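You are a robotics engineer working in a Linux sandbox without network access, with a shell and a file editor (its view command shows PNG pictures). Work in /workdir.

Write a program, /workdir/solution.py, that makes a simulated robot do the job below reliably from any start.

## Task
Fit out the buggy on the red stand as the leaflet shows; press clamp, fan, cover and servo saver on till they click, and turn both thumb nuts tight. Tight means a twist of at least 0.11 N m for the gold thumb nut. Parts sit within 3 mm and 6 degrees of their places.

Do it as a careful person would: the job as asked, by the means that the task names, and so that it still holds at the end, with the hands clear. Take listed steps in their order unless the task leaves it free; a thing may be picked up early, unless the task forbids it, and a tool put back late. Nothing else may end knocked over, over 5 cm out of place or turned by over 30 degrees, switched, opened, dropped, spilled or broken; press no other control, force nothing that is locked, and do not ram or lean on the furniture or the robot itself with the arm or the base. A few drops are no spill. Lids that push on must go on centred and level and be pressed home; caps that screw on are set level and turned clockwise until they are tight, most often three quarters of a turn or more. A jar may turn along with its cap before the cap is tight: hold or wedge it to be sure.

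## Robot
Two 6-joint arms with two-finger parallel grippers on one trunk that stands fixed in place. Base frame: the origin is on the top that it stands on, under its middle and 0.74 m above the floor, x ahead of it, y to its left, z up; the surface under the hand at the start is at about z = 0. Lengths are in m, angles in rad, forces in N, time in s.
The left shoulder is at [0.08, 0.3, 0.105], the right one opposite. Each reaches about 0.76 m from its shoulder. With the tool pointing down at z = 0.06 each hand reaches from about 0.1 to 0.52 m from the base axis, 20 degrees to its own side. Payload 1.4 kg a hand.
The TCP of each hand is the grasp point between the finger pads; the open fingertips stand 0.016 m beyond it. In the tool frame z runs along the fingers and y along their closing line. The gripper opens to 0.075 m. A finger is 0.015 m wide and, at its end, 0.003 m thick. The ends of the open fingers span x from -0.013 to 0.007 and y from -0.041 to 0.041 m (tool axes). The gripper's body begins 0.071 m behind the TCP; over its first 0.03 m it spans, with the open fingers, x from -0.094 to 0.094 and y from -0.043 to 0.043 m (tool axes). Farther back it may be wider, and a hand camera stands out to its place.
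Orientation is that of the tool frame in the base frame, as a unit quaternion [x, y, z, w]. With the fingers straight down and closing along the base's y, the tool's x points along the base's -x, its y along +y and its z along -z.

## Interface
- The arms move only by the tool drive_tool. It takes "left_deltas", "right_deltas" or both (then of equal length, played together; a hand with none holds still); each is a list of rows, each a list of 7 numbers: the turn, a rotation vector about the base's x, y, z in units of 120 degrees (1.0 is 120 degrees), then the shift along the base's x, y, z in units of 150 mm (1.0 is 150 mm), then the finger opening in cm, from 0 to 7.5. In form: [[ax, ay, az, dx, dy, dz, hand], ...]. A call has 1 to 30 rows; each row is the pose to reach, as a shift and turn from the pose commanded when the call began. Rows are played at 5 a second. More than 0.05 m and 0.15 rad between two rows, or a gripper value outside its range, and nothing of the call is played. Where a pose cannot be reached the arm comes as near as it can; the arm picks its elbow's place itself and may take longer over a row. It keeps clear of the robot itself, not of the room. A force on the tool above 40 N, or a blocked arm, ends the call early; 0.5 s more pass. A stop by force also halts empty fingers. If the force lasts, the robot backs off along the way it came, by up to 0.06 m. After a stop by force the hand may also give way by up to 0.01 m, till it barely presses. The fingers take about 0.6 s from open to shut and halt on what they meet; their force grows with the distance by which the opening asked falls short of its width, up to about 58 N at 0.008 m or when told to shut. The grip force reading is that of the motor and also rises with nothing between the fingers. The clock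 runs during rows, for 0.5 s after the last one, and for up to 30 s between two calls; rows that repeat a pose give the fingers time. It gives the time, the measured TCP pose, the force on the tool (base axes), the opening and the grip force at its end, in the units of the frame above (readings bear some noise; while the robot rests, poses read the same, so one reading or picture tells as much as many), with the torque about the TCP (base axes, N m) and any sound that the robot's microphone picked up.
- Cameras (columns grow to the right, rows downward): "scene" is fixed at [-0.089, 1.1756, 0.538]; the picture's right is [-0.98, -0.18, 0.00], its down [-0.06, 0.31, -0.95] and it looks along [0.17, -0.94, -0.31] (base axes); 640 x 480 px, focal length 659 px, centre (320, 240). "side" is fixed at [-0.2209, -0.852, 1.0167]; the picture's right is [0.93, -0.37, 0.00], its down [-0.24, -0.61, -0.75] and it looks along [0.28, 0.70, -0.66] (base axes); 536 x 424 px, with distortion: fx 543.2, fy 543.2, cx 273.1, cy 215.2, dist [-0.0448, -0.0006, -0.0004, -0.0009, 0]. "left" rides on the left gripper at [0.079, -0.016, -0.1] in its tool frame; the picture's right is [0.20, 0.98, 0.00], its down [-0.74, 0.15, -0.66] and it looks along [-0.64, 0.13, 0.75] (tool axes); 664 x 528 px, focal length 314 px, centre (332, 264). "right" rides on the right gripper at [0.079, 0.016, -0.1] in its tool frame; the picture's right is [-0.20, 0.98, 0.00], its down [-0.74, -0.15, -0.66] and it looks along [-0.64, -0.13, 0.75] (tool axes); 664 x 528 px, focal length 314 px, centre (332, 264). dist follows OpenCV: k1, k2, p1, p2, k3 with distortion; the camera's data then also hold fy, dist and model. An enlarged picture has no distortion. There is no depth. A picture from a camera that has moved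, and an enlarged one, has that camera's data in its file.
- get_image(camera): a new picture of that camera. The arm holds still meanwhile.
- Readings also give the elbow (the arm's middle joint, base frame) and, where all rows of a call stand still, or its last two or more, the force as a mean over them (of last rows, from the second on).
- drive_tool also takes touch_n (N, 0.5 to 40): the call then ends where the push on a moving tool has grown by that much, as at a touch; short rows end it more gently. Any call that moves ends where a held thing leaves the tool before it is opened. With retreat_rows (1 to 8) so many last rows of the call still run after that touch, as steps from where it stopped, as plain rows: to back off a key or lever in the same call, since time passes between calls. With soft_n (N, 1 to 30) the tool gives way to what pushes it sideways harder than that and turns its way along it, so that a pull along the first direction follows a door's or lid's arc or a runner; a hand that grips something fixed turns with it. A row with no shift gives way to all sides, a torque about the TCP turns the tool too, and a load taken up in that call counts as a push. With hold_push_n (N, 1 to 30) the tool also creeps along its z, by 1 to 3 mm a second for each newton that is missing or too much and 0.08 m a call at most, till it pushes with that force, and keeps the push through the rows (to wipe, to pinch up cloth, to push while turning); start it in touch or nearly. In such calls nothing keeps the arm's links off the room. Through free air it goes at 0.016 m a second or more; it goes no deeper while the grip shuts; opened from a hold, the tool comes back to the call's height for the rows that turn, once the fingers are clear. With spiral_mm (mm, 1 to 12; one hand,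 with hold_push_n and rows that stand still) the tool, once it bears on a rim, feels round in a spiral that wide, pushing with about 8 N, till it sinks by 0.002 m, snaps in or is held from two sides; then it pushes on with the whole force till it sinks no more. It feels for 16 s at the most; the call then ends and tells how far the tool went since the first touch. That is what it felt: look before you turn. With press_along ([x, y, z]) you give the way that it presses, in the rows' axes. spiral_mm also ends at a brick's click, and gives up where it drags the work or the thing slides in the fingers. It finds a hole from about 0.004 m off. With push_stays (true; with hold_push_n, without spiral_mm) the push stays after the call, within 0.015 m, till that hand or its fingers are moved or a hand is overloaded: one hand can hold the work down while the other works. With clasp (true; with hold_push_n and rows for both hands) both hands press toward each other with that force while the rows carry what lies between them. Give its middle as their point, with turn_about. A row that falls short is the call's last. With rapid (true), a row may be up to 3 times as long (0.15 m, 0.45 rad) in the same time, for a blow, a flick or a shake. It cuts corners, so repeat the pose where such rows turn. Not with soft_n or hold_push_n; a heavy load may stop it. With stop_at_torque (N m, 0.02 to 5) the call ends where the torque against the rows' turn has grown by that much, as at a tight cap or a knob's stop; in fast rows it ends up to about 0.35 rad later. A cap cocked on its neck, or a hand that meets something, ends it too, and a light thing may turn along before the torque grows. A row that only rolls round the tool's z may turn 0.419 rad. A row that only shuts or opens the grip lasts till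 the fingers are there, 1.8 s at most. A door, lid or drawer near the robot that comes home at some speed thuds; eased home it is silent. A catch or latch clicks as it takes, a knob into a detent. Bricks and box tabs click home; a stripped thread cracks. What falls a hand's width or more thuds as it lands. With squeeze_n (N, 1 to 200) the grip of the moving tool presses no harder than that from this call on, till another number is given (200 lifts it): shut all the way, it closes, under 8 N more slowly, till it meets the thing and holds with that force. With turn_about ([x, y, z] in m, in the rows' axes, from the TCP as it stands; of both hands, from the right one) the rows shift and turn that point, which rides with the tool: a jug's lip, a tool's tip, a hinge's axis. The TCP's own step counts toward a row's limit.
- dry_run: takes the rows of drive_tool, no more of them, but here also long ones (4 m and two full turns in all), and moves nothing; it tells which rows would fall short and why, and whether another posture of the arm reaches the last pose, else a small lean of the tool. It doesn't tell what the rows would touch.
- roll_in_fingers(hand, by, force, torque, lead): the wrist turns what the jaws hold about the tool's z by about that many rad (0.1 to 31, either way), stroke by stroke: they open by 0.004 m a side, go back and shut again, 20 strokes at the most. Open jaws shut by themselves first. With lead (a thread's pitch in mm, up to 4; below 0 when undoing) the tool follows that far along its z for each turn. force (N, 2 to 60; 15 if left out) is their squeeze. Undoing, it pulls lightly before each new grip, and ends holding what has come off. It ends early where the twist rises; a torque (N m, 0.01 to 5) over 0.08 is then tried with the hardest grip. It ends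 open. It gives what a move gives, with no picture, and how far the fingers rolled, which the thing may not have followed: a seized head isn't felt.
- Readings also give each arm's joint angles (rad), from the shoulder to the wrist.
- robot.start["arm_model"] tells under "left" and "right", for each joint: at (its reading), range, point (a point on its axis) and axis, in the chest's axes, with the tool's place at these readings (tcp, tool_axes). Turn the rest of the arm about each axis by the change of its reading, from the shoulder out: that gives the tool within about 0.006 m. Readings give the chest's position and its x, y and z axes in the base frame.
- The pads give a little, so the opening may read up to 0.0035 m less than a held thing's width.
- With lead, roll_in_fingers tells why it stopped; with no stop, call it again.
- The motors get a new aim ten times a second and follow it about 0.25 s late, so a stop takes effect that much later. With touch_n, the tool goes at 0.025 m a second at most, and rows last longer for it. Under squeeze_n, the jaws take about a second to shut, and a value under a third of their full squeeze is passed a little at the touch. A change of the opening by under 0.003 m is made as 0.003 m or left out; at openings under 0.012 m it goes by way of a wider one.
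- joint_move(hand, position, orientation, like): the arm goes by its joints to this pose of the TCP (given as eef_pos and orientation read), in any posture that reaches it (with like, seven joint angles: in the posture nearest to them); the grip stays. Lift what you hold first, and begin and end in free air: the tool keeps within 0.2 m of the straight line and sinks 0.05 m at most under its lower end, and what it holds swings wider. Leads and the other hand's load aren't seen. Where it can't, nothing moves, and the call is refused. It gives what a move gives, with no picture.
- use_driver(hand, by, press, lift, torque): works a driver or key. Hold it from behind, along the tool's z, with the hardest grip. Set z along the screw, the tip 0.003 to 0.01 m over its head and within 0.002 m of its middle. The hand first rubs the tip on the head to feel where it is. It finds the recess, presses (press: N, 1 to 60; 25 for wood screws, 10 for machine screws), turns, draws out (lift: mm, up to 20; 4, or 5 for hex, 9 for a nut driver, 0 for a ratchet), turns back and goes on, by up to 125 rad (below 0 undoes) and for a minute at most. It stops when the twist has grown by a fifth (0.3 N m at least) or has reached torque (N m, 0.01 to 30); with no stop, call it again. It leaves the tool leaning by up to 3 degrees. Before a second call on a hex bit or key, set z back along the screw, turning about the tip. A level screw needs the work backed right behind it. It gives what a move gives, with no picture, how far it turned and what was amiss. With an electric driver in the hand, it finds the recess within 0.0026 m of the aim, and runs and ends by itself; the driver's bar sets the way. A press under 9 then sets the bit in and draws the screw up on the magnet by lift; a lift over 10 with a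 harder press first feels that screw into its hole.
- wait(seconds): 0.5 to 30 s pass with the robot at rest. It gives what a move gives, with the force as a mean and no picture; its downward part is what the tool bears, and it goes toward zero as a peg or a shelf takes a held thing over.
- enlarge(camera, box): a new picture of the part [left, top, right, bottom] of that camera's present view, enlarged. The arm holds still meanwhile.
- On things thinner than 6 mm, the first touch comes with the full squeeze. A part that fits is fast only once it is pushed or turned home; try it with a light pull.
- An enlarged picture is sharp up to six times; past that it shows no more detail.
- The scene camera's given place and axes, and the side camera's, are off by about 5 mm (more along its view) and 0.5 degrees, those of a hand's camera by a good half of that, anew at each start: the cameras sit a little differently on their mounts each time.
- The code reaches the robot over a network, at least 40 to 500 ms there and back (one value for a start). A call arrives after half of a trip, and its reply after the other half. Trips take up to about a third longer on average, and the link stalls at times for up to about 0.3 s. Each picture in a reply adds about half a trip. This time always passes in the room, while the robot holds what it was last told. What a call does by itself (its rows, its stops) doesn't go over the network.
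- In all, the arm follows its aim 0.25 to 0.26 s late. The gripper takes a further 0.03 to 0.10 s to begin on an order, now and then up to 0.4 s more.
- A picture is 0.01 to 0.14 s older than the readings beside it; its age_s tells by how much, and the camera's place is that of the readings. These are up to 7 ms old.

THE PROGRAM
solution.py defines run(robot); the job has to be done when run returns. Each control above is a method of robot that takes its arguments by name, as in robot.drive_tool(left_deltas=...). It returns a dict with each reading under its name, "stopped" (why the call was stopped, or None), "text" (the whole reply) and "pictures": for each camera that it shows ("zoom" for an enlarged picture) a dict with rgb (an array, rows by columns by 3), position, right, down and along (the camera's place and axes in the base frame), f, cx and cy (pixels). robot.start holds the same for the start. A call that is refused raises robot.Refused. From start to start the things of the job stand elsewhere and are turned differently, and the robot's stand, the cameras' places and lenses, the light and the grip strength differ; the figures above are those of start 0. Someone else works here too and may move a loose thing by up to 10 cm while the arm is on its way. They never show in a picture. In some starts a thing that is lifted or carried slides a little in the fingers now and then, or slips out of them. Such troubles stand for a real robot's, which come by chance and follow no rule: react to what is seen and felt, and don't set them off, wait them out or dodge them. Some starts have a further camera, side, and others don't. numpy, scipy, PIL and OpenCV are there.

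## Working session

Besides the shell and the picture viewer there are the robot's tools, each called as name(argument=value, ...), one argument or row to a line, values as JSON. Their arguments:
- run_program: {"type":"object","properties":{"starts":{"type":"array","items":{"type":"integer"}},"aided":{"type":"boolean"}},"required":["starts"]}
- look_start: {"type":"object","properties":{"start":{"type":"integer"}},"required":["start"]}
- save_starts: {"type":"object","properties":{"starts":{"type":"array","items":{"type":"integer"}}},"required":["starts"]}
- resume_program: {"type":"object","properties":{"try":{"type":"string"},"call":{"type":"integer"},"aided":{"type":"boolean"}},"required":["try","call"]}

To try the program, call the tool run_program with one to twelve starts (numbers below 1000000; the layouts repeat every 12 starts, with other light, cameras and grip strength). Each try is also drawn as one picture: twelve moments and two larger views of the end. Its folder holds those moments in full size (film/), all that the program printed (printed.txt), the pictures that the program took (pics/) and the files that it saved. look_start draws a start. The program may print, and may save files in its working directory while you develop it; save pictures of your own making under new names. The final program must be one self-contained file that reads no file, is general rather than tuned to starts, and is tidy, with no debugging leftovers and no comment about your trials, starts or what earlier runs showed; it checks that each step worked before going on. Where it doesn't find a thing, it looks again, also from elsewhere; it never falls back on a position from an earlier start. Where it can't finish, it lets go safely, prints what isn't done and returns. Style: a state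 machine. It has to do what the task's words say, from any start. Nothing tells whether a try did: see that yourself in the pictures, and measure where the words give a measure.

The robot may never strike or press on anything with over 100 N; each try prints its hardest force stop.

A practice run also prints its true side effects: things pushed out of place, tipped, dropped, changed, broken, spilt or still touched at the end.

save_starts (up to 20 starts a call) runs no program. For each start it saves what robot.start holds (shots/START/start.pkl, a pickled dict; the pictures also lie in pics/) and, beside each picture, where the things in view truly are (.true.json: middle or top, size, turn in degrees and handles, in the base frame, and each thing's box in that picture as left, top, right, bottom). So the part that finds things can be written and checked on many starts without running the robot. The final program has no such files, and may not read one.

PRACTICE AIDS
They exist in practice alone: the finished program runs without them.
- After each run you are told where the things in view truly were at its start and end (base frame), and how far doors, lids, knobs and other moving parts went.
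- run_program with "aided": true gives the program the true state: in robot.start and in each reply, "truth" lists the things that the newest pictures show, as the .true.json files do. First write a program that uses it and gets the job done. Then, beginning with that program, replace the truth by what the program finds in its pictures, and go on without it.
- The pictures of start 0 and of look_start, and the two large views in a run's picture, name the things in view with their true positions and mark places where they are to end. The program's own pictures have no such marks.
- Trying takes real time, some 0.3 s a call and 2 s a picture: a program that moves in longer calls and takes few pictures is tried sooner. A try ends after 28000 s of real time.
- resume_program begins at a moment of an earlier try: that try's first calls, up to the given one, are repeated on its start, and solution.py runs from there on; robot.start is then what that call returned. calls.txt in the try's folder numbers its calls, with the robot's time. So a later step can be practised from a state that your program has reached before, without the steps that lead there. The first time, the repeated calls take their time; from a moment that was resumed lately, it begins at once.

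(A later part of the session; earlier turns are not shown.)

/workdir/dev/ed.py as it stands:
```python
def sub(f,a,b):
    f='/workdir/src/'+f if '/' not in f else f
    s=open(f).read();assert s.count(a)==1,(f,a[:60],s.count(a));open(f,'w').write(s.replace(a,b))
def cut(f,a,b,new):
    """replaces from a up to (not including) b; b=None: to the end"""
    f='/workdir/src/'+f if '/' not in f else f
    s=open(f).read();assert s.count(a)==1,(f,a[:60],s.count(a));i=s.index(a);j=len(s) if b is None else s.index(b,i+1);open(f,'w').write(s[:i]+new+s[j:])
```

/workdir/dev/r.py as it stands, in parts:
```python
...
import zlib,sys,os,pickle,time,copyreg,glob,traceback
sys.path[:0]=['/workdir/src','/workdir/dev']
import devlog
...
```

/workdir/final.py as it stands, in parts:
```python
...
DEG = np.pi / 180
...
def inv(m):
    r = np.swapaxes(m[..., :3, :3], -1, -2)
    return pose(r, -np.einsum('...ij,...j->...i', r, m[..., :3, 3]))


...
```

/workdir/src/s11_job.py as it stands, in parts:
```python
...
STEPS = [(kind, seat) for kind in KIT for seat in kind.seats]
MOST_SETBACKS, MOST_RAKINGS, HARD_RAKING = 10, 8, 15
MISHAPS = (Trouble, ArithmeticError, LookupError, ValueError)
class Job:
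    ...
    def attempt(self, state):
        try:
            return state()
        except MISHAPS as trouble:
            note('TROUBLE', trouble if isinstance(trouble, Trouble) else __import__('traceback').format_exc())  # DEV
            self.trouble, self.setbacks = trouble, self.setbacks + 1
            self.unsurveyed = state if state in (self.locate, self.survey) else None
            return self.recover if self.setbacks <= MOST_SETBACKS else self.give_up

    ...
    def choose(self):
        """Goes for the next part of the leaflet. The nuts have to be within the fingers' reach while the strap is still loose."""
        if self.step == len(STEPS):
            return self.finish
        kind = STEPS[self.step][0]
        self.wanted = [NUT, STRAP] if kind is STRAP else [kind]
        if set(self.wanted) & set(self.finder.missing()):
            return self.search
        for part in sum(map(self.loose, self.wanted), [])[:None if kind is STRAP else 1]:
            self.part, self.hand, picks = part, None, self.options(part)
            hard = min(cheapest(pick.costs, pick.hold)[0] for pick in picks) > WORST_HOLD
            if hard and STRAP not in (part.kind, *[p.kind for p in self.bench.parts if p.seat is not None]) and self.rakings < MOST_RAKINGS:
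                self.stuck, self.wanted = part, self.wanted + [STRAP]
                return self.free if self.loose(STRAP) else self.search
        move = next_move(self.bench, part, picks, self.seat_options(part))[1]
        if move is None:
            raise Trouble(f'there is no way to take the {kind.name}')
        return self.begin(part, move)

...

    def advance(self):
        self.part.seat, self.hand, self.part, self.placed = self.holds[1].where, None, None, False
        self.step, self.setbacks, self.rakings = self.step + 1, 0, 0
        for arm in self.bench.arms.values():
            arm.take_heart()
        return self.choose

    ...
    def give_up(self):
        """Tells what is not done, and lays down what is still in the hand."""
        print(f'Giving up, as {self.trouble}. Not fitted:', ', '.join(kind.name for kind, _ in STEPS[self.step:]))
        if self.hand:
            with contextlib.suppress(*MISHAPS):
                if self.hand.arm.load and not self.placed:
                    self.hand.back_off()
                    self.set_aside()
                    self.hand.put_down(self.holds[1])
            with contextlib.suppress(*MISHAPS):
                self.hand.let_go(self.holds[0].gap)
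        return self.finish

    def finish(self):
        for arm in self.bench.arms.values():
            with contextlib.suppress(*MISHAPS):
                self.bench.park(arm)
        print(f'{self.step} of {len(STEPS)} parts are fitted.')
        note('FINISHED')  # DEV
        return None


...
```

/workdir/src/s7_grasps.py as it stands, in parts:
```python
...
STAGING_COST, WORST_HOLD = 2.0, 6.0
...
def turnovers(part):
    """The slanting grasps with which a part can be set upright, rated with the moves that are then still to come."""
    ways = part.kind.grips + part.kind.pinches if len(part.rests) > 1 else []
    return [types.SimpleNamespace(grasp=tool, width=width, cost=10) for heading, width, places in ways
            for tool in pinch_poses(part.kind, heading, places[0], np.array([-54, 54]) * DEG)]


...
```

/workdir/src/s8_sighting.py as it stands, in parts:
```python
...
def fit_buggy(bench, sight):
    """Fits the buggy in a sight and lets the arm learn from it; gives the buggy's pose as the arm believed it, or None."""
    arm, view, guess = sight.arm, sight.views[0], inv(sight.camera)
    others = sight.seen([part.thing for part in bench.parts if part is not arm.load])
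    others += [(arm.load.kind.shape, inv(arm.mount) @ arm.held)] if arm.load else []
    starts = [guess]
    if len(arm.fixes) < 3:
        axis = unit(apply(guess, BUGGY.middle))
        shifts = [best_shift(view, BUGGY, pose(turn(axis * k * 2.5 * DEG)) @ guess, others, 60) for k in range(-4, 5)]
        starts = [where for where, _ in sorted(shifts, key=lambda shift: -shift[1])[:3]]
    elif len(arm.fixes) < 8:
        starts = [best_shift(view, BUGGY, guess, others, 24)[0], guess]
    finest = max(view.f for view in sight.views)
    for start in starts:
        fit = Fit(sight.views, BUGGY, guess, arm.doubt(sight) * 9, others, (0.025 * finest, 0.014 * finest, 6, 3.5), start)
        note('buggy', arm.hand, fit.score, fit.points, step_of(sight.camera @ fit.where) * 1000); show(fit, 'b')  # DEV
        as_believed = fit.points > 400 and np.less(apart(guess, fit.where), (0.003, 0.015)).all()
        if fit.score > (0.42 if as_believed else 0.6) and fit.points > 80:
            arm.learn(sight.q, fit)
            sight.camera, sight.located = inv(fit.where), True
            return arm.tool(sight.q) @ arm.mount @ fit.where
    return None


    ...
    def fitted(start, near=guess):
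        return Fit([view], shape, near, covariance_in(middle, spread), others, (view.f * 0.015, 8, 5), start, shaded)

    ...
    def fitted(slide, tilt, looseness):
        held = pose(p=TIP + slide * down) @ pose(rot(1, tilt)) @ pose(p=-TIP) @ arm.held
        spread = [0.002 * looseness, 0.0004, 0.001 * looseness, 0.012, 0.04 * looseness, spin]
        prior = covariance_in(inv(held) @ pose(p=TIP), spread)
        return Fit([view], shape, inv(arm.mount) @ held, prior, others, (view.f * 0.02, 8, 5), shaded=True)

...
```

```bash
cd /workdir; python - <<'EOF'
import sys; sys.path.insert(0,'/workdir/dev')
from ed import *
sub('s7_grasps.py',"np.array([-54, 54]) * DEG","np.array([-54, -36, 36, 54]) * DEG")
sub('s11_job.py',"for pick in picks) > WORST_HOLD\n","for pick in picks) > WORST_HOLD + 4 * (len(part.rests) > 1)\n")
EOF
(dev/both.sh g6.py "[0,2,4,6,8,10]" "[1,3,5,7,9,11]" > /tmp/g6.txt 2>&1 &) ; cat src/s6_arm.py; cat dev/r.py; cat dev/build.py; cat src/head.txt src/devlog.py
```

```text
from s5_planning import *  # DEV

# ----------------------------------------------------------------------------------------------------------------------
# An arm: its true kinematics, learnt from pictures of the buggy, its motion and its camera
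# ----------------------------------------------------------------------------------------------------------------------
OPEN = 0.075
LINK_WEIGHTS = ((1, 12.2, (0, 0, 0.132)), (2, 8.3, (-0.054, 0, 0.122)), (3, 4.5, (0, 0, 0.055)), (4, 3.4, (0, 0, 0)),
                (5, 5.4, (0.005, 0, 0.07)))
JOINT_LAG = np.array([0.004, 0.014, 0.007, 0.007, 0.010, 0.005])
JOINT_STIFFNESS = np.array([80, 80, 80, 10, 10, 10])
JOINT_LEVERS = np.array([0.35, 0.35, 0.3, 0.25, 0.18, 0.06])
JOINT_PLAY = np.array([0.002, 0.002, 0.002, 0.003, 0.003, 0.004])
ERROR_SPREAD = np.r_[0.025, 0.025, 0.01, 0.006, 0.008, 0.02,        # the arm's foot: shift and turn
                     0.001, 0.012, 0.012, 0.06, 0.06, 0.06,         # the joints' zeros
                     0.001, 0.002, 0.003, 0.008, 0.008, 0.005,      # the joints' give, rad per N m
                     0.0015, 0.0015, 0.0015, 0.005, 0.005, 0.001]   # the hand on the wrist: shift and turn


class Trouble(Exception):
    """A step did not go as it should."""


class Stopped(Trouble):
    """The robot has ended a move early."""


class Link:
    """The connection to the robot, with its latest readings."""

    def __init__(self, robot):
        self.robot, self.state, self.clicks = robot, robot.start, 0

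    def call(self, name, **arguments):
        try:
            reply = getattr(self.robot, name)(**arguments)
        except self.robot.Refused as refusal:
            raise Trouble(f'{name} was refused: {refusal}') from None
        self.clicks += any(sound in str(reply.get('heard')) for sound in ('click', 'snap'))
        if 'left_eef_pos' in reply:
            self.state = reply
        return reply


def camera_of(picture):
    return pose(squared_up(np.array([picture[k] for k in ('right', 'down', 'along')]).T), picture['position'])


def gravity_torques(frames):
    moment, weight, torques = 0, 0, []
    for k, mass, centre in reversed(LINK_WEIGHTS):
        moment, weight = moment + mass * apply(frames[k], centre), weight + mass
        lever, axis = moment - weight * frames[k][..., :3, 3], frames[k][..., :3, JOINT_AXES[k]]
        torques.append(lever[..., 0] * axis[..., 1] - lever[..., 1] * axis[..., 0])
    return np.stack([0 * torques[0]] + torques[::-1], -1)


class Sight:
    """Pictures taken from one posture, and where the camera then stood."""

    def __init__(self, arm, views, q):
        self.arm, self.views, self.q, self.gap = arm, views, q, arm.gap
        self.camera = arm.tool(q) @ arm.mount
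        self.located = False

    @property
    def tool(self):
        return self.camera @ inv(self.arm.mount)

    @property
    def hand(self):
        return hand_shape(round(self.gap / MM)), inv(self.arm.mount)

    def seen(self, things):
        """(shape, pose) pairs as the camera has them, and the hand."""
        return [(shape, inv(self.camera) @ where) for shape, where in things] + [self.hand]


class Arm:
    def __init__(self, link, hand):
        self.link, self.hand = link, hand
        self.stated_mount = inv(forward(hand, self.q)) @ camera_of(link.state['pictures'][hand])
        self.commanded, self.grip, self.load, self.held = self.q, OPEN, None, None
        self.sag, self.push = np.zeros(6), np.zeros(6)
        self.unlearn()
        self.take_heart()

    def unlearn(self):
        self.origin, self.errors, self.mount = np.eye(4), np.zeros(len(ERROR_SPREAD)), camera_mount(self.hand)
        self.covariance, self.fixes = np.diag(ERROR_SPREAD ** 2), []

    def take_heart(self):
        """Forgets the poses in which something has gone wrong, and keeps no farther off the robot's body than usual."""
        self.failures, self.shyness = [], 0.005

    def reading(self, name):
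        return np.array(self.link.state[f'{self.hand}_{name}'], float)

    @property
    def q(self):
        """The joint readings, refined by the finer reading of the tool's place."""
        a, s = self.reading('joint angles'), -SIDE[self.hand]
        q = np.array([s * a[0], a[1], a[3], a[4], s * (a[5] - np.pi / 2), s * a[6]])
        slopes = jacobian(self.hand, q)[:3]
        miss = self.reading('eef_pos') - forward(self.hand, q)[:3, 3]
        return q + slopes.T @ np.linalg.solve(slopes @ slopes.T + 0.02 * np.eye(3), miss)

    @property
    def gap(self):
        return float(self.reading('opening'))

    @property
    def base(self):
        return self.origin @ nudge(self.errors[:6])

    # Kinematics

    def bend(self, q, errors):
        """How far the true joint angles lie from their readings."""
        return errors[6:12] + errors[12:18] * gravity_torques(link_frames(self.hand, q + errors[6:12]))

    def frames(self, q, errors=None):
        errors = self.errors if errors is None else errors
        base = self.origin @ nudge(errors[:6])
        frames = [base @ frame for frame in link_frames(self.hand, q + self.bend(q, errors))]
        return frames[:-1] + [frames[-1] @ nudge(errors[18:])]

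    def tool(self, q=None):
        return self.frames(self.q if q is None else q)[-1]

    def solve(self, tools):
        """The joint readings at which the tool truly has these poses, and their distance from the limits."""
        true, margin = inverse(self.hand, inv(self.base) @ tools @ inv(nudge(self.errors[18:])))
        q = true - self.errors[6:12]
        for _ in range(2):
            q = true - self.bend(q, self.errors)
        return q, np.minimum(margin, np.minimum(q - LOWER, UPPER - q).min(-1))

    def misses(self, q, buggy, errors):
        """By what step the buggy, seen at these poses in the camera, lies off the world's origin."""
        return step_of(self.frames(q, errors)[-1] @ self.mount @ buggy)

    def slopes(self, q, buggy):
        here = self.misses(q, buggy, self.errors)
        steps = np.eye(len(self.errors)) * 1e-5
        return here, np.stack([(self.misses(q, buggy, self.errors + step) - here) / 1e-5 for step in steps], -1)

    @staticmethod
    def scatter(slopes):
        """The covariance that the play in the joints leaves."""
        play = slopes[..., 6:12] * JOINT_PLAY
        return play @ np.swapaxes(play, -1, -2) + np.diag(np.square([0.0003] * 3 + [0.001] * 3))

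    def doubt(self, sight):
        """The covariance of the world's pose in a sight."""
        slopes = self.slopes(sight.q, inv(sight.camera))[1]
        return slopes @ self.covariance @ slopes.T + self.scatter(slopes)

    def learn(self, q, fit):
        """Adds one sighting of the buggy and fits the arm's errors to all of them."""
        self.fixes.append((q, fit.where, fit.information))
        postures, seen, information = map(np.array, zip(*self.fixes))
        for _ in range(3):
            miss, slopes = self.slopes(postures, seen)
            weight = np.linalg.solve(np.eye(6) + information @ self.scatter(slopes), information)
            if len(self.fixes) > 4:
                weight /= 1 + np.einsum('ni,nij,nj->n', miss, weight, miss)[:, None, None] / 40
            weighted = np.swapaxes(slopes, 1, 2) @ weight
            self.covariance = np.linalg.inv((weighted @ slopes).sum(0) + np.diag(ERROR_SPREAD ** -2.0))
            self.errors -= self.covariance @ (np.einsum('nij,nj->i', weighted, miss) + self.errors / ERROR_SPREAD ** 2)

    # Motion

    def rows(self, commands, grip=None, **options):
        """Plays joint commands, one to a row."""
        self.grip = self.grip if grip is None else grip
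        commands = np.clip(commands, LOWER, UPPER)
        for first in range(0, len(commands), 30):
            start, tools = forward(self.hand, self.commanded), forward(self.hand, commands[first:first + 30])
            turns = turn_of(tools[:, :3, :3] @ start[:3, :3].T) / (120 * DEG)
            shifts = (tools[:, :3, 3] - start[:3, 3]) / 0.15
            rows = np.c_[turns, shifts, np.full(len(tools), np.clip(self.grip, 0, OPEN) * 100)]
            reply = self.link.call('drive_tool', **{f'{self.hand}_deltas': rows.tolist()}, **options)
            self.commanded = commands[first + len(tools) - 1]
            if reply['stopped'] or 'out of reach' in reply['text']:
                self.shyness += 0.004 * ("robot's body" in reply['text'])
                self.relax()
                raise Stopped(f'the {self.hand} arm stopped: {reply["stopped"] or "a pose was out of reach"}')

    def relax(self):
        """Commands the posture that the arm is in, which takes all force off it."""
        self.commanded, self.push = self.q, np.zeros(6)
        tool = forward(self.hand, self.commanded)
        self.link.call('joint_move', hand=self.hand, position=tool[:3, 3].tolist(),
                       orientation=Rotation.from_matrix(tool[:3, :3]).as_quat().tolist(),
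                       like=self.reading('joint angles').tolist())

    def play(self, commands, grip=None, **options):
        """Plays commands with as many rows between them as a row's limits ask for."""
        rows = [self.commanded]
        for q in np.clip(commands, LOWER, UPPER):
            for count in itertools.count(1):
                way = np.linspace(rows[-1], q, count + 1)
                tools = forward(self.hand, way)
                distance, angle = apart(tools[:-1], tools[1:])
                if distance.max() < 0.045 and angle.max() < 0.14:
                    break
            rows += list(way[1:])
        self.rows(rows[1:], grip, **options)

    def follow(self, way, grip=None, push=0, **options):
        """Moves through postures, leading each joint by as much as its friction makes it trail."""
        lead, commands = np.clip(self.commanded - self.q - self.offset(self.q) - self.push, -JOINT_LAG, JOINT_LAG), []
        for a, b in zip([self.q, *way], way):
            lead = np.clip(lead + 4 * (b - a), -JOINT_LAG, JOINT_LAG)
            commands.append(b + 0.9 * lead + self.offset(b))
        pushes, self.push = np.linspace(self.push, push + np.zeros(6), len(way) + 1)[1:], push + np.zeros(6)
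        self.play(commands + pushes, grip, **options)

    def glide(self, tools, step=0.012, grip=None, force=None, point=None):
        """Moves the tool on straight lines through some poses, by `step` a row, and builds up a force at a point."""
        way = []
        for a, b in zip([self.tool(), *tools], tools):
            distance, angle = apart(a, b)
            way += list(between(a, b, np.linspace(0, 1, int(max(distance, 0.15 * angle) / step) + 2)[1:]))
        way = self.solve(np.array(way))[0]
        self.follow(way, grip, 0 if force is None else self.bearing(way[-1], force, point))

    def settle(self, tool, tolerance, tries=3):
        """Works the joints through their friction till the tool has a pose; its height may be twice as far off.

        After so many tries it goes on only while the tool is far off.
        """
        goal = self.solve(tool)[0]
        for allowed in [tolerance] * tries + [tolerance + 0.0012] * 3:
            q, here = self.q, self.tool()
            if norm((here - tool)[:3, 3] * (1, 1, 0.5)) < allowed and apart(here, tool)[1] < 15 * allowed:
                return
            sign, off = np.sign(goal - q), np.abs(goal - q) * JOINT_LEVERS > 0.0003
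            first = np.where(off, q + self.offset(q) + 0.6 * sign * JOINT_LAG, self.commanded)
            last = np.where(off, goal + self.offset(q) + 0.85 * sign * JOINT_LAG, self.commanded)
            self.play(np.linspace(first, last, 3))
            moved = (self.q - q) * sign > 0.001
            self.sag = self.sag + off * np.where(moved, 0.4 * (goal - self.q), 0.0015 * sign)

    def bearing(self, q, force, point=None):
        """How far the joints' commands have to lie beyond a posture for the tool to bear on a point with a force."""
        lever = np.zeros(3) if point is None else point - self.tool(q)[:3, 3]
        return np.r_[force, np.cross(lever, force)] @ jacobian(self.hand, q + self.errors[6:12]) / JOINT_STIFFNESS

    def offset(self, q):
        """What is added to a command to bear the load, and for the sag that has been found in this posture."""
        return self.sag + (self.bearing(q, Z * self.load.kind.weight) if self.load else 0)

    def set_grip(self, gap, squeeze=200):
        self.rows([self.commanded] * 2, gap, squeeze_n=squeeze)

    # Pictures

    def picture(self, box=None):
        if box is None:
            return self.link.call('get_image', camera=self.hand)['pictures'][self.hand]
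        return self.link.call('enlarge', camera=self.hand, box=[float(v) for v in box])['pictures']['zoom']

    def look(self, boxes=(None,)):
        pictures = [self.picture(box) for box in boxes]
        q = inverse(self.hand, camera_of(pictures[0]) @ inv(self.stated_mount))[0]
        return Sight(self, [View(picture) for picture in pictures], q)


LENS = np.array([332, 264, 313.8])


def box_round(points, least=2.0, most=5.0):
    """The box of a hand camera's picture that shows points given in the camera's frame, enlarged within bounds."""
    pixels = points[:, :2] / np.maximum(points[:, 2:], 0.02) * LENS[2] + LENS[:2]
    low, high = pixels.min(0), pixels.max(0)
    half = LENS[:2] / np.clip((2 * LENS[:2] / (high - low + 1)).min(), least, most)
    middle = np.clip((low + high) / 2, half, 2 * LENS[:2] - half)
    return [*(middle - half), *(middle + half)]


def cameras_facing(target, distances, elevations, azimuths, pixel=(332, 115)):
    """Camera poses, in every spin, that show the target at a given pixel."""
    distance, elevation, azimuth, spin = [
        a.ravel() for a in np.meshgrid(distances, elevations, azimuths, np.arange(24) * 15 * DEG)]
    ray = unit(np.r_[pixel - LENS[:2], LENS[2]])
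    to_axis = turn(unit(np.cross(ray, Z)) * np.arccos(ray[2]))
    aim = rot(2, azimuth) @ rot(1, -np.pi / 2 - elevation)
    return pose(aim @ rot(2, spin) @ to_axis, target - distance[:, None] * aim[:, :, 2])
"""experiment runner: logging link, checkpoints, aided survey"""
import zlib,sys,os,pickle,time,copyreg,glob,traceback
sys.path[:0]=['/workdir/src','/workdir/dev']
import devlog
from s10_finder import *
from devtruth import *
from f1 import BB
from x import true_parts
np.set_printoptions(precision=4,suppress=True,linewidth=170)
def kind_named(n): return next(k for k in KIT if k.name==n)
copyreg.pickle(Kind,lambda k:(kind_named,(k.name,)))
def rebuild(c,d):
    o=c.__new__(c);o.__dict__.update(d);return o
copyreg.pickle(Table,lambda t:(rebuild,(Table,{k:v for k,v in vars(t).items() if k!='clutter'})))
def unzipped(d):
    d=dict(d);d['colours']=np.frombuffer(zlib.decompress(d['colours']),np.int32).reshape(d['size'][::-1]);return rebuild(Record,d)
copyreg.pickle(Record,lambda r:(unzipped,({**vars(r),'colours':zlib.compress(r.colours.tobytes(),1)},)))
copyreg.pickle(type(BUGGY),lambda x:(the_buggy,()))
def the_buggy(): return BUGGY
def start_no(): return int(os.getcwd().split('start')[-1])
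def nolink(): return None
class LogLink(Link):
    limit=1500
    def __init__(s,robot,n=0):
        super().__init__(robot);s.start=start_no();s.log=[None]*n;s.seen={};s.truth=None;s.chassis=BB(start_no());s.take(robot.start)
        devlog.LINK=s;devlog.F=open('out.txt','w');devlog.T0=time.time()
    def __reduce__(s): return nolink,()
    def take(s,r):
        if r.get('truth'):
            s.truth=r['truth']
            for t in s.truth:
                if kind_of(t): s.seen[t['name'],tuple(t['centre']) if 'gold' in t['name'] else 0]=t
                if t['name']=='buggy chassis': s.chassis=flat(*t['centre'][:2],0,(t['yaw']+90)*DEG)@flat(0,-.009)
    def call(s,name,**k):
        if time.time()-devlog.T0>s.limit: raise TimeoutError('dev limit')
        t=time.time();r=super().call(name,**k);s.take(r)
        s.log.append(dict(n=len(s.log)+1,name=name,args=k,r={a:b for a,b in r.items() if a!='pictures'},dt=time.time()-t))
        if r.get('heard') or r.get('stopped'): note('   HEARD',r.get('heard'),r.get('stopped'))
        if 'out of reach' in r['text']: note('   REACH',r['text'].split('as far as the arm can')[1].split('\n')[0])
        return r
    def save(s): pickle.dump(s.log,open('log.pkl','wb'))
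def checkpoint(L,state,tag=''):
    L.call('wait',seconds=.5);pickle.dump(state,open(f'ck{len(L.log)}.pkl','wb'));note('CHECKPOINT',tag)
def restore(robot,path):
    n=int(path.split('ck')[-1]);L=LogLink(robot,n);b=pickle.load(open(glob.glob('/workdir/runs/'+path.replace('/','*/')+'.pkl')[0],'rb'))
    for a in getattr(b,'bench',b).arms.values(): a.link=L
    return L,b
def opts(b,p,where,seated=False): return [Options(b.planned_space(a,p),p.kind,where,seated) for a in b.arms.values()]
def lean(h): return round(np.degrees(np.arccos(min(1,-h.tool[2,2]))))
from s11_job import *
class Aided(Job):
    stop=None;marks=('choose','seat')
    def attempt(s,state):
        n=state.__name__
        s.troubles-=n=='recover'
        if n=='give_up' or s.troubles<0 or n=='search' and s.rounds>6 or s.stop and s.stop(s,n): checkpoint(devlog.LINK,(s.__dict__,n),f'{n} {s.step}');return None
        if n in s.marks and not getattr(s,'resumed',0): checkpoint(devlog.LINK,(s.__dict__,n),f'{n} {s.step}')
        s.resumed=0;return super().attempt(state)
def mend(job):
    """attributes that older checkpoints lack"""
    for k,v in dict(link=devlog.LINK,placed=False,clicks=0,rakings=0,wanted=[MOTOR],stuck=None,pushed=None,trouble=None,unsurveyed=None).items(): job.__dict__.setdefault(k,v)
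    for a in job.bench.arms.values(): a.__dict__.setdefault('failures',[]);a.__dict__.setdefault('shyness',.005)
    if getattr(job,'finder',None): job.finder.__dict__.setdefault('fallen',set())
    t=job.bench.table
    if not hasattr(t,'beyond'): t.beyond=np.zeros_like(t.bare);t.trim();t.lean_back()
def go_on(robot,path=None,stop=None,cls=Aided,step=None,limit=1500,troubles=6,profile=False):
    """runs the job from a checkpoint ('013/ck45') or from the start"""
    if path:
        n=int(path.split('ck')[-1]);L=LogLink(robot,n);D=pickle.load(open(glob.glob('/workdir/runs/'+path.replace('/','*/')+'.pkl')[0],'rb'))
        if isinstance(D,Bench): job=cls.__new__(cls);job.bench=D;job.step=job.setbacks=0;name='choose'
        else: job=cls.__new__(cls);job.__dict__.update(D[0] if isinstance(D[0],dict) else D[0].__dict__);name=D[1]
        for a in job.bench.arms.values(): a.link=L
        job.resumed=1;mend(job);job.link=L
        if step is not None: job.step=step
    else: L=LogLink(robot);job=cls(L);name='locate'
    cls.stop=staticmethod(stop) if stop else None;L.limit=limit;job.troubles=troubles;cv2.setNumThreads(1)
    if profile:
        import cProfile;pr=cProfile.Profile();pr.enable()
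    try: job.run(getattr(job,name))
    except Exception: traceback.print_exc(file=devlog.F)
    finally:
        L.save();note('END cpu',time.process_time(),'step',job.step)
        if profile: pr.dump_stats('prof.bin')
    return job
"""python dev/build.py [OUT]: src/s*.py without the DEV lines -> one file"""
import glob,re,sys,ast
HEAD=open('/workdir/src/head.txt').read()
out=[]
for f in sorted(glob.glob('/workdir/src/s[0-9]*.py'),key=lambda f:int(re.search(r'/s(\d+)_',f)[1])):
    out.append(''.join(l for l in open(f) if not l.rstrip().endswith('# DEV')).strip('\n'))
text=HEAD+re.sub(r'\n{4,}','\n\n\n','\n\n\n'.join(out))+'\n'
text=re.sub(r'\n\n\n(    def |    #)',r'\n\n\1',text)
tree=ast.parse(text)
open(sys.argv[1] if len(sys.argv)>1 else '/workdir/final.py','w').write(text)
# unused names
names=[n.id for n in ast.walk(tree) if isinstance(n,ast.Name) and isinstance(n.ctx,ast.Load)]+[n.attr for n in ast.walk(tree) if isinstance(n,ast.Attribute) and isinstance(n.ctx,ast.Load)]
used=set(names)
for n in ast.walk(tree):
    if isinstance(n,(ast.FunctionDef,ast.ClassDef)) and n.name not in used and not n.name.startswith('__') and n.name!='run': print('unused def',n.name)
    if isinstance(n,ast.Attribute) and isinstance(n.ctx,ast.Store) and n.attr not in used: print('unused attr',n.attr,n.lineno)
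    if isinstance(n,ast.FunctionDef):
        loads={m.id for m in ast.walk(n) if isinstance(m,ast.Name) and isinstance(m.ctx,ast.Load)}
        for v in {m.id for m in ast.walk(n) if isinstance(m,ast.Name) and isinstance(m.ctx,ast.Store)}|{a.arg for a in n.args.args}:
            if v not in loads and v not in('_','self'): print('unused local',n.name,v)
for n in tree.body:
    if isinstance(n,ast.Assign):
        for m in ast.walk(n):
            if isinstance(m,ast.Name) and isinstance(m.ctx,ast.Store) and m.id not in used: print('unused global',m.id)
    if isinstance(n,(ast.Import,ast.ImportFrom)):
        for a in n.names:
            if (a.asname or a.name) not in used: print('unused import',a.name)
import builtins
defined=set(dir(builtins))|{m.id for m in ast.walk(tree) if isinstance(m,ast.Name) and isinstance(m.ctx,ast.Store)}|{m.name for m in ast.walk(tree) if isinstance(m,(ast.FunctionDef,ast.ClassDef,ast.ExceptHandler))}|{m.arg for m in ast.walk(tree) if isinstance(m,ast.arg)}|{a.asname or a.name for m in ast.walk(tree) if isinstance(m,(ast.Import,ast.ImportFrom)) for a in m.names}
print('undefined',{n.id for n in ast.walk(tree) if isinstance(n,ast.Name)}-defined)
L=text.split('\n');print(len(L),'lines; longer than 130:',[i+1 for i,l in enumerate(L) if len(l)>130])
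"""Fits out the buggy as the leaflet shows.

The hand cameras find the buggy and, by it, how far each arm truly is from its readings. They then find the parts on the
table. Part by part the robot plans a grasp (by way of a free place or a push with the strap where need be), looks at
the part in its fingers and at the seat, feels the part into place, presses it on or screws it tight, and checks it.
The state machine is the class Job at the end of this file.
"""
"""development log: note() goes to out.txt in the run's folder, show() saves a fit"""
import numpy as np, time, sys
F=None;LINK=None;T0=time.time();PICS=True
def fmt(v):
    if isinstance(v,np.ndarray) and v.ndim==0: v=v.item()
    if isinstance(v,np.ndarray): return '['+' '.join(fmt(x) for x in v)+']'
    if isinstance(v,(float,np.floating)): return f'{v:.2f}'.rstrip('0').rstrip('.') if abs(v)<3 else f'{v:.1f}'
    return str(v)
def count(): return len(LINK.log) if LINK else 0
def note(*a):
    if F: print(count(),f'{time.time()-T0:.0f}s',*map(fmt,a),file=F,flush=True)
def show(fit,tag=''):
    if F and F is not sys.stdout and PICS and fit.matches:
        import cv2
        from t2 import drawfit,bright
        v=fit.matches[-1][0].view
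        cv2.imwrite(f'fit{count():04d}{tag.replace(" ","_")}.jpg',drawfit(bright(v.rgb),fit,v),[1,80])
```

```bash
cd /workdir; python - <<'EOF'
import sys; sys.path.insert(0,'/workdir/dev')
from ed import *
sub('s6_arm.py',"        self.located = False\n","")
sub('s8_sighting.py',"sight.camera, sight.located = inv(fit.where), True","sight.camera = inv(fit.where)")
sub('s6_arm.py',"""        self.robot, self.state, self.clicks = robot, robot.start, 0

    def call(self, name, **arguments):
        try:""","""        self.robot, self.state, self.clicks, self.calls = robot, robot.start, 0, 0

    def tell(self, news):
        print(f'{self.state["clock"]:5.0f} s: {news}')

    def call(self, name, **arguments):
        self.calls += 1
        try:""")
sub('s11_job.py',"MOST_SETBACKS, MOST_RAKINGS, HARD_RAKING = 10, 8, 15","MOST_SETBACKS, MOST_CALLS, MOST_RAKINGS, HARD_RAKING = 10, 2600, 8, 15")
sub('s11_job.py',"""            self.trouble, self.setbacks = trouble, self.setbacks + 1
""","""            self.link.tell(f'setback, as {trouble}')
            self.trouble, self.setbacks = trouble, self.setbacks + 1
""")
sub('s11_job.py',"if self.setbacks <= MOST_SETBACKS else","if self.setbacks <= MOST_SETBACKS and self.link.calls < MOST_CALLS else")
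sub('s11_job.py',"""    def advance(self):
""","""    def advance(self):
        self.link.tell(f'the {self.part.kind.name} is fitted')
""")
sub('s11_job.py',"""        print(f'Giving up, as {self.trouble}. Not fitted:', ', '.join(kind.name for kind, _ in STEPS[self.step:]))""",
"""        self.link.tell(f'giving up, as {self.trouble}; not fitted: ' + ', '.join(kind.name for kind, _ in STEPS[self.step:]))""")
sub('s11_job.py',"""        print(f'{self.step} of {len(STEPS)} parts are fitted.')""","""        self.link.tell(f'{self.step} of {len(STEPS)} parts are fitted')""")
EOF
grep -n "located" src/*.py dev/*.py | head; python dev/build.py; python - <<'EOF'
for i,l in enumerate(open('/workdir/final.py')):
    if len(l)>131: print(i+1,len(l),l.strip())
EOF
cat /tmp/g6.txt; tail -2 runs/040_start56/calls.txt; tail -2 runs/040_start62/calls.txt
```

```text
dev/c1.py:8:        a=b.arms[d['hand']];cam=d['camera'] if d['located'] else a.tool(d['q'])@a.mount
dev/c1.py:17:        OUT.append(dict(start=i,n=n,hand=d['hand'],located=d['located'],cam=cam,lab=np.int16(np.where(pure,lab,-1))))
dev/c2.py:18:        if o['start']!=i or not o['located']: continue
dev/c3.py:5:def records(b,D): return [Record(V(d['rgb']),d['camera'] if d['located'] else b.arms[d['hand']].tool(d['q'])@b.arms[d['hand']].mount,cv2.dilate(d['mask'],np.ones((5,5)))) for d in D]
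dev/x.py:48:        s.camera=inv(best.where);s.located=True
unused global CONTROLLER
unused global FAN
unused global RECEIVER
unused global COVER
unused global SERVO
unused global _
undefined set()
3062 lines; longer than 130: [315, 409, 568, 716, 722, 760, 768, 856, 1055, 2010, 2628, 2687, 2827, 2886]
315 135 touched = np.float32(offsets) @ rays > np.sqrt(np.maximum(norm(offsets) ** 2 - self.radii ** 2, 0), dtype=np.float32)[:, None]
409 133 *mirrored([prism('plate', [(a * x, y) for x, y in ((40, 98), (32.2, 118), (20, 149.6)) for a in (-1, 1)], 2, 40, DECK)], 1),
568 132 KEEP_OUT = [(Shape([], [block('any', 78, 204, (0, 65)), disc('any', 2, 76, 0, 130)]), flat(*arm_base(hand)[:2])) for hand in HANDS]
716 136 return (np.abs(tones[..., 0] - warmth) < leeway) & (np.abs(tones[..., 1]) < tint) & (tones[..., 2] > 3.7) & (screened == 0)
722 136 sums = cv2.resize(np.dstack([tones * wood[..., None], np.float32(wood)]), None, fx=0.25, fy=0.25, interpolation=cv2.INTER_AREA)
760 134 shown = np.array([record.detail(middles) * record.inside(record.project(apply(inv(record.camera), middles)), -0.2 * record.f)
768 145 ring = (outmost + np.roll(outmost, 1, 1)) / 2 + (COMPASS + np.roll(COMPASS, 1, 0)) * (0.0025 * record.f / norm(eyes))[:, None, None]
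856 142 keep = (distance[:2].max(0) > depth - 0.0008) & (thing[:2] == 0).any(0) & ((thing[:2] == 0) | (distance[:2] > depth - 0.0012)).all(0)
1055 137 sphere_gap(outer, fore) - 0.004, sphere_gap(np.concatenate([upper, links, outer], -2), self.other) - 0.02, ahead - 0.03]
2010 135 costs, fingers = shortage(margin - 0.03, 0.12) + failure_costs(self.space.arm, tools), finger_cloud(0.012, FINGER_POINTS[::6])
2628 134 for (ahead, aside), arm in itertools.product(((0.3, 0.15), (0.3, 0.35), (0.3, 0), (0.42, 0.2), (0.2, 0.5)), bench.arms.values()):
2687 139 self.interest = np.ones(len(self.cells)) if near is None else 0.3 + 8 * np.exp(-(norm(self.cells - near * (1, 1, 0)) / 0.12) ** 2)
2827 137 return self.options(part, part.kind.seats[sum(other.kind is part.kind for other in self.bench.parts if other.seat is not None)])
2886 141 if hard and STRAP not in (part.kind, *[p.kind for p in self.bench.parts if p.seat is not None]) and self.rakings < MOST_RAKINGS:
949 2061.1 s wait
950 2064.4 s drive_tool
1067 2161.6 s wait
1068 2164.9 s drive_tool
```

```bash
cd /workdir; grep -n "warmth" src/s4_vision.py; sed -n '/^def wood_like/,/^class Outline/p' src/s4_vision.py | head -5; sed -n 60,215p src/s4_vision.py
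```

```text
69:TONES = {  # spans of warmth (as a share of the wood's), of tint (away from green) and of log brightness over the wood's
100:        def like_wood(warmth, leeway, tint):
101:            return (np.abs(tones[..., 0] - warmth) < leeway) & (np.abs(tones[..., 1]) < tint) & (tones[..., 2] > 3.7) & (screened == 0)
            rgb = cv2.undistort(rgb, given, np.array(picture['dist'], float), None, plain)
        self.rgb = cv2.GaussianBlur(np.float32(rgb), (0, 0), 0.8)

    def sample(self, pixels):
        grid = np.float32(pixels).reshape(len(pixels), -1, 2)
        values = cv2.remap(self.rgb, grid, None, cv2.INTER_LINEAR, borderMode=cv2.BORDER_REPLICATE)
        return values.reshape(pixels.shape[:-1] + (3,))


TONES = {  # spans of warmth (as a share of the wood's), of tint (away from green) and of log brightness over the wood's
    'wood': ((0.75, 1.25), (-0.06, 0.06), (-0.3, 0.25)), 'plate': ((-1, 0.4), (-0.1, 0.08), (-0.5, 9)),
    'black': ((-0.7, 1.5), (-0.1, 0.15), (-9, -0.25)), 'white': ((-0.4, 0.45), (-0.07, 0.07), (0.15, 9)),
    'silver': ((-0.4, 0.7), (-0.07, 0.07), (-0.2, 9)), 'clear': ((-0.1, 0.68), (-0.05, 0.05), (-0.05, 0.5)),
    'gold': ((1.35, 99), (-0.3, -0.03), (-9, 9)), 'orange': ((2.2, 99), (-0.03, 0.42), (-9, 9)),
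    'groove': ((2.2, 99), (-0.03, 0.6), (-9, 9)), 'red': ((1.5, 99), (0.35, 9), (-9, 9)),
    'band': ((1.5, 99), (0.25, 0.7), (-9, 9)), 'label': ((0.6, 99), (0.08, 0.65), (-0.5, 9)),
    'stand': ((1, 99), (0.2, 9), (-9, 9)), 'purple': ((-9, 0.3), (0.15, 9), (-9, 9)),
    'blue': ((-99, -0.7), (-9, 0.1), (-9, 9)), 'any': ((-99, 99), (-9, 9), (-9, 9)),
}
WOOD_WARMTH = 0.45
COMPASS = np.float32(rot(2, np.arange(16) * np.pi / 8)[:, :2, 0])


def colour_bit(name):
    return 1 << COLOUR_NAMES.index(name)




class Record(Lens):
    """A picture reduced to the colours that each pixel may have, one bit for each, and none where the view is screened.

    Tones are taken against the wood nearby, which shares their light, shade and glare.
    """

    def __init__(self, view, camera, screened):
        super().__init__(view.f, view.centre + 0.5, view.size)
        self.camera = camera
        tones = np.log(view.rgb + 12) @ np.float32([[1, 0, -1], [0.66, -1, 0.34], [1 / 3] * 3]).T

        def like_wood(warmth, leeway, tint):
            return (np.abs(tones[..., 0] - warmth) < leeway) & (np.abs(tones[..., 1]) < tint) & (tones[..., 2] > 3.7) & (screened == 0)

        plain = tones[like_wood(WOOD_WARMTH, 0.16, 0.06) & (tones[..., 2] < 5.1)]
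        if len(plain) > 2000:
            tones[..., :2] -= np.median(plain[::7, :2], 0) - (WOOD_WARMTH, 0)
        wood = like_wood(np.interp(tones[..., 2], (4.9, 5.25, 5.45, 5.55), (0.46, 0.4, 0.28, 0.2)), 0.13, 0.05)
        sums = cv2.resize(np.dstack([tones * wood[..., None], np.float32(wood)]), None, fx=0.25, fy=0.25, interpolation=cv2.INTER_AREA)
        sums = sum(share * cv2.GaussianBlur(sums, (0, 0), width * view.f) for width, share in ((0.0065, 1), (0.02, 0.05)))
        sums += np.float32([WOOD_WARMTH, 0, 4.7, 1]) * 1e-4
        nearby = cv2.resize(sums[..., :3] / sums[..., 3:], wood.shape[::-1])
        tones = np.dstack([tones[..., 0] / nearby[..., 0], tones[..., 1], tones[..., 2] - nearby[..., 2]])
        self.colours = np.zeros(wood.shape, np.int32)
        for name, spans in TONES.items():
            self.colours[(cv2.inRange(tones, *np.array(spans, float).T) > 0) & (screened == 0)] |= colour_bit(name)

    def at(self, pixels):
        return self.pick(self.colours, pixels)

    def detail(self, points):
        """How much this picture counts at points of the world."""
        return np.minimum(self.f / 1500 / norm(points - self.camera[:3, 3]), 1.5) ** 2

    def shows(self, points):
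        return self.detail(points) @ (self.at(self.project(apply(inv(self.camera), points))) > 0)


class Pattern:
    """Coloured points on a shape as it rests on the table. Pictures should show these colours, and wood round them."""

    def __init__(self, shape, rest, turns=1):
        points, normals, colours = shape.surface(np.clip(shape.radius / 7, 3 * MM, 12 * MM))
        self.rest = shifted(rest, -apply(rest, shape.middle) * (1, 1, 0))
        points, normals, corners = apply(self.rest, points), normals @ rest[:3, :3].T, apply(self.rest, shape.corners)
        chances = (normals[:, 2] + 0.5).clip(0) * (colours != COLOUR_NAMES.index('any')) / np.bincount(colours)[colours] ** 0.7
        shown = np.random.default_rng(0).choice(len(points), min(300, np.count_nonzero(chances)), False, chances / chances.sum())
        self.points, self.normals, self.bits = np.float32(points[shown]), np.float32(normals[shown]), 1 << colours[shown]
        self.hull = np.float32(corners[np.unique((corners @ ball('any', 1, 0)[1].T).argmax(0))])
        self.middle, self.reach = apply(self.rest, shape.middle), norm(corners - corners.mean(0)).max()
        self.yaws = np.arange(24 // turns if abs(rest[2, 2]) > 0.99 else 24) * 15 * DEG

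    def scores(self, places, records, count=None):
        """How well pictures show the shape at some places (x, y, yaw), from 0 to 1."""
        poses, middles = flat(places[:, 0], places[:, 1], 0, places[:, 2]), places * (1, 1, 0) + self.middle
        tally = Tally(len(places))
        shown = np.array([record.detail(middles) * record.inside(record.project(apply(inv(record.camera), middles)), -0.2 * record.f)
                          for record in records])
        for record, detail in zip(records, shown):
            near = np.nonzero(detail > 0.12 * shown.max(0))[0]
            local = np.float32(inv(record.camera) @ poses[near])
            eyes = np.float32(inv(local)[:, :3, 3] - self.middle)
            corners = record.project(apply(local, self.hull))
            outmost = np.take_along_axis(corners, (corners @ COMPASS.T).argmax(1)[..., None], 1)
            ring = (outmost + np.roll(outmost, 1, 1)) / 2 + (COMPASS + np.roll(COMPASS, 1, 0)) * (0.0025 * record.f / norm(eyes))[:, None, None]
            tally.add(near, detail[near], record.at(record.project(apply(local, self.points[:count]))),
                      self.bits[:count], np.maximum(unit(eyes) @ self.normals[:count].T, 0), record.at(ring))
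        return tally.scores()

    def likely(self, points, records):
        """Those points of the table where a patch of the shape's size and colours, or of its bright ones, shows clearly."""
        bits = np.bitwise_or.reduce(self.bits)
        tallies = {wanted: Tally(len(points)) for wanted in (bits, bits & ~(colour_bit('black') | colour_bit('white')))}
        for record in records:
            seen = apply(inv(record.camera), points + 0.7 * self.middle)
            pixels = record.project(seen)[:, None]
            ring = record.at(pixels + COMPASS[::2] * (self.reach * record.f / norm(seen))[:, None, None])
            for wanted, tally in tallies.items():
                tally.add(slice(None), record.detail(points), record.at(pixels), wanted, np.ones((1, 1)), ring)
        chosen = [np.argsort(-scores)[:min(count, np.count_nonzero(scores > least))]
                  for scores, count, least in zip(map(Tally.scores, tallies.values()), (200, 50), (0.15, 0.05))]
        return points[np.union1d(chosen[0], chosen[-1])]

    def best(self, points, records, count):
        """The best few spots for the shape near some points of the table, each in several turns: scores and poses."""
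        places = np.column_stack([np.repeat(points[:, :2], len(self.yaws), 0), np.tile(self.yaws, len(points))])
        scores = np.concatenate([self.scores(some, records, 70) for some in np.array_split(places, len(places) // 4000 + 1)])
        random, found, step = np.random.default_rng(0), [], 0.003 + self.reach / 20
        for _ in range(count):
            if scores.max(initial=0) < 0.05:
                break
            near = norm(places[:, :2] - places[scores.argmax(), :2]) < 0.6 * self.reach
            sectors = np.rint(wrap(places[:, 2] - places[scores.argmax(), 2]) / (60 * DEG)) % 6
            tried = places[[np.argmax((scores + 1) * near * (sectors == sector)) for sector in np.unique(sectors)]]
            scores[near] = 0
            points = self.points[:20] + tried[0] * (1, 1, 0)
            telling = sorted(records, key=lambda record: -record.shows(points))[:8]
            for spread in np.array([1, 0.8, 0.6, 0.4, 0.3, 0.2])[:, None] * (step, step, 0.13):
                tried = tried[:, None] + random.normal(size=(30, 3)) * spread * np.linspace(0, 1.3, 30)[:, None]
                rated = self.scores(tried.reshape(-1, 3), telling).reshape(len(tried), -1)
                tried = tried[np.arange(len(tried)), rated.argmax(1)]
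            found += zip(rated.max(1), flat(tried[:, 0], tried[:, 1], 0, tried[:, 2]) @ self.rest)
        return found


BACKDROP = 0.5


class Tally:
    """Sums up, over pictures, how much of a shape has the right colours and how much round it is wood."""

    def __init__(self, count):
        self.shown, self.right = np.zeros((2, 2, count))

    def add(self, which, detail, colours, wanted, weights, ring):
        weights = weights / weights.sum(1, keepdims=True)
        self.shown[:, which] += detail * [(weights * (colours > 0)).sum(1), (ring > 0).mean(1)]
        ground = np.maximum(ring & colour_bit('wood') > 0, BACKDROP * (ring & colour_bit('backdrop') > 0))
        self.right[:, which] += detail * [(weights * (colours & wanted > 0)).sum(1), ground.mean(1)]

    def scores(self):
        return (self.right / (self.shown + [[0.08], [0.03]])).prod(0)


class Outline:
    """Points on the visible edges of a shape, with the change of colour that is expected across each."""
```

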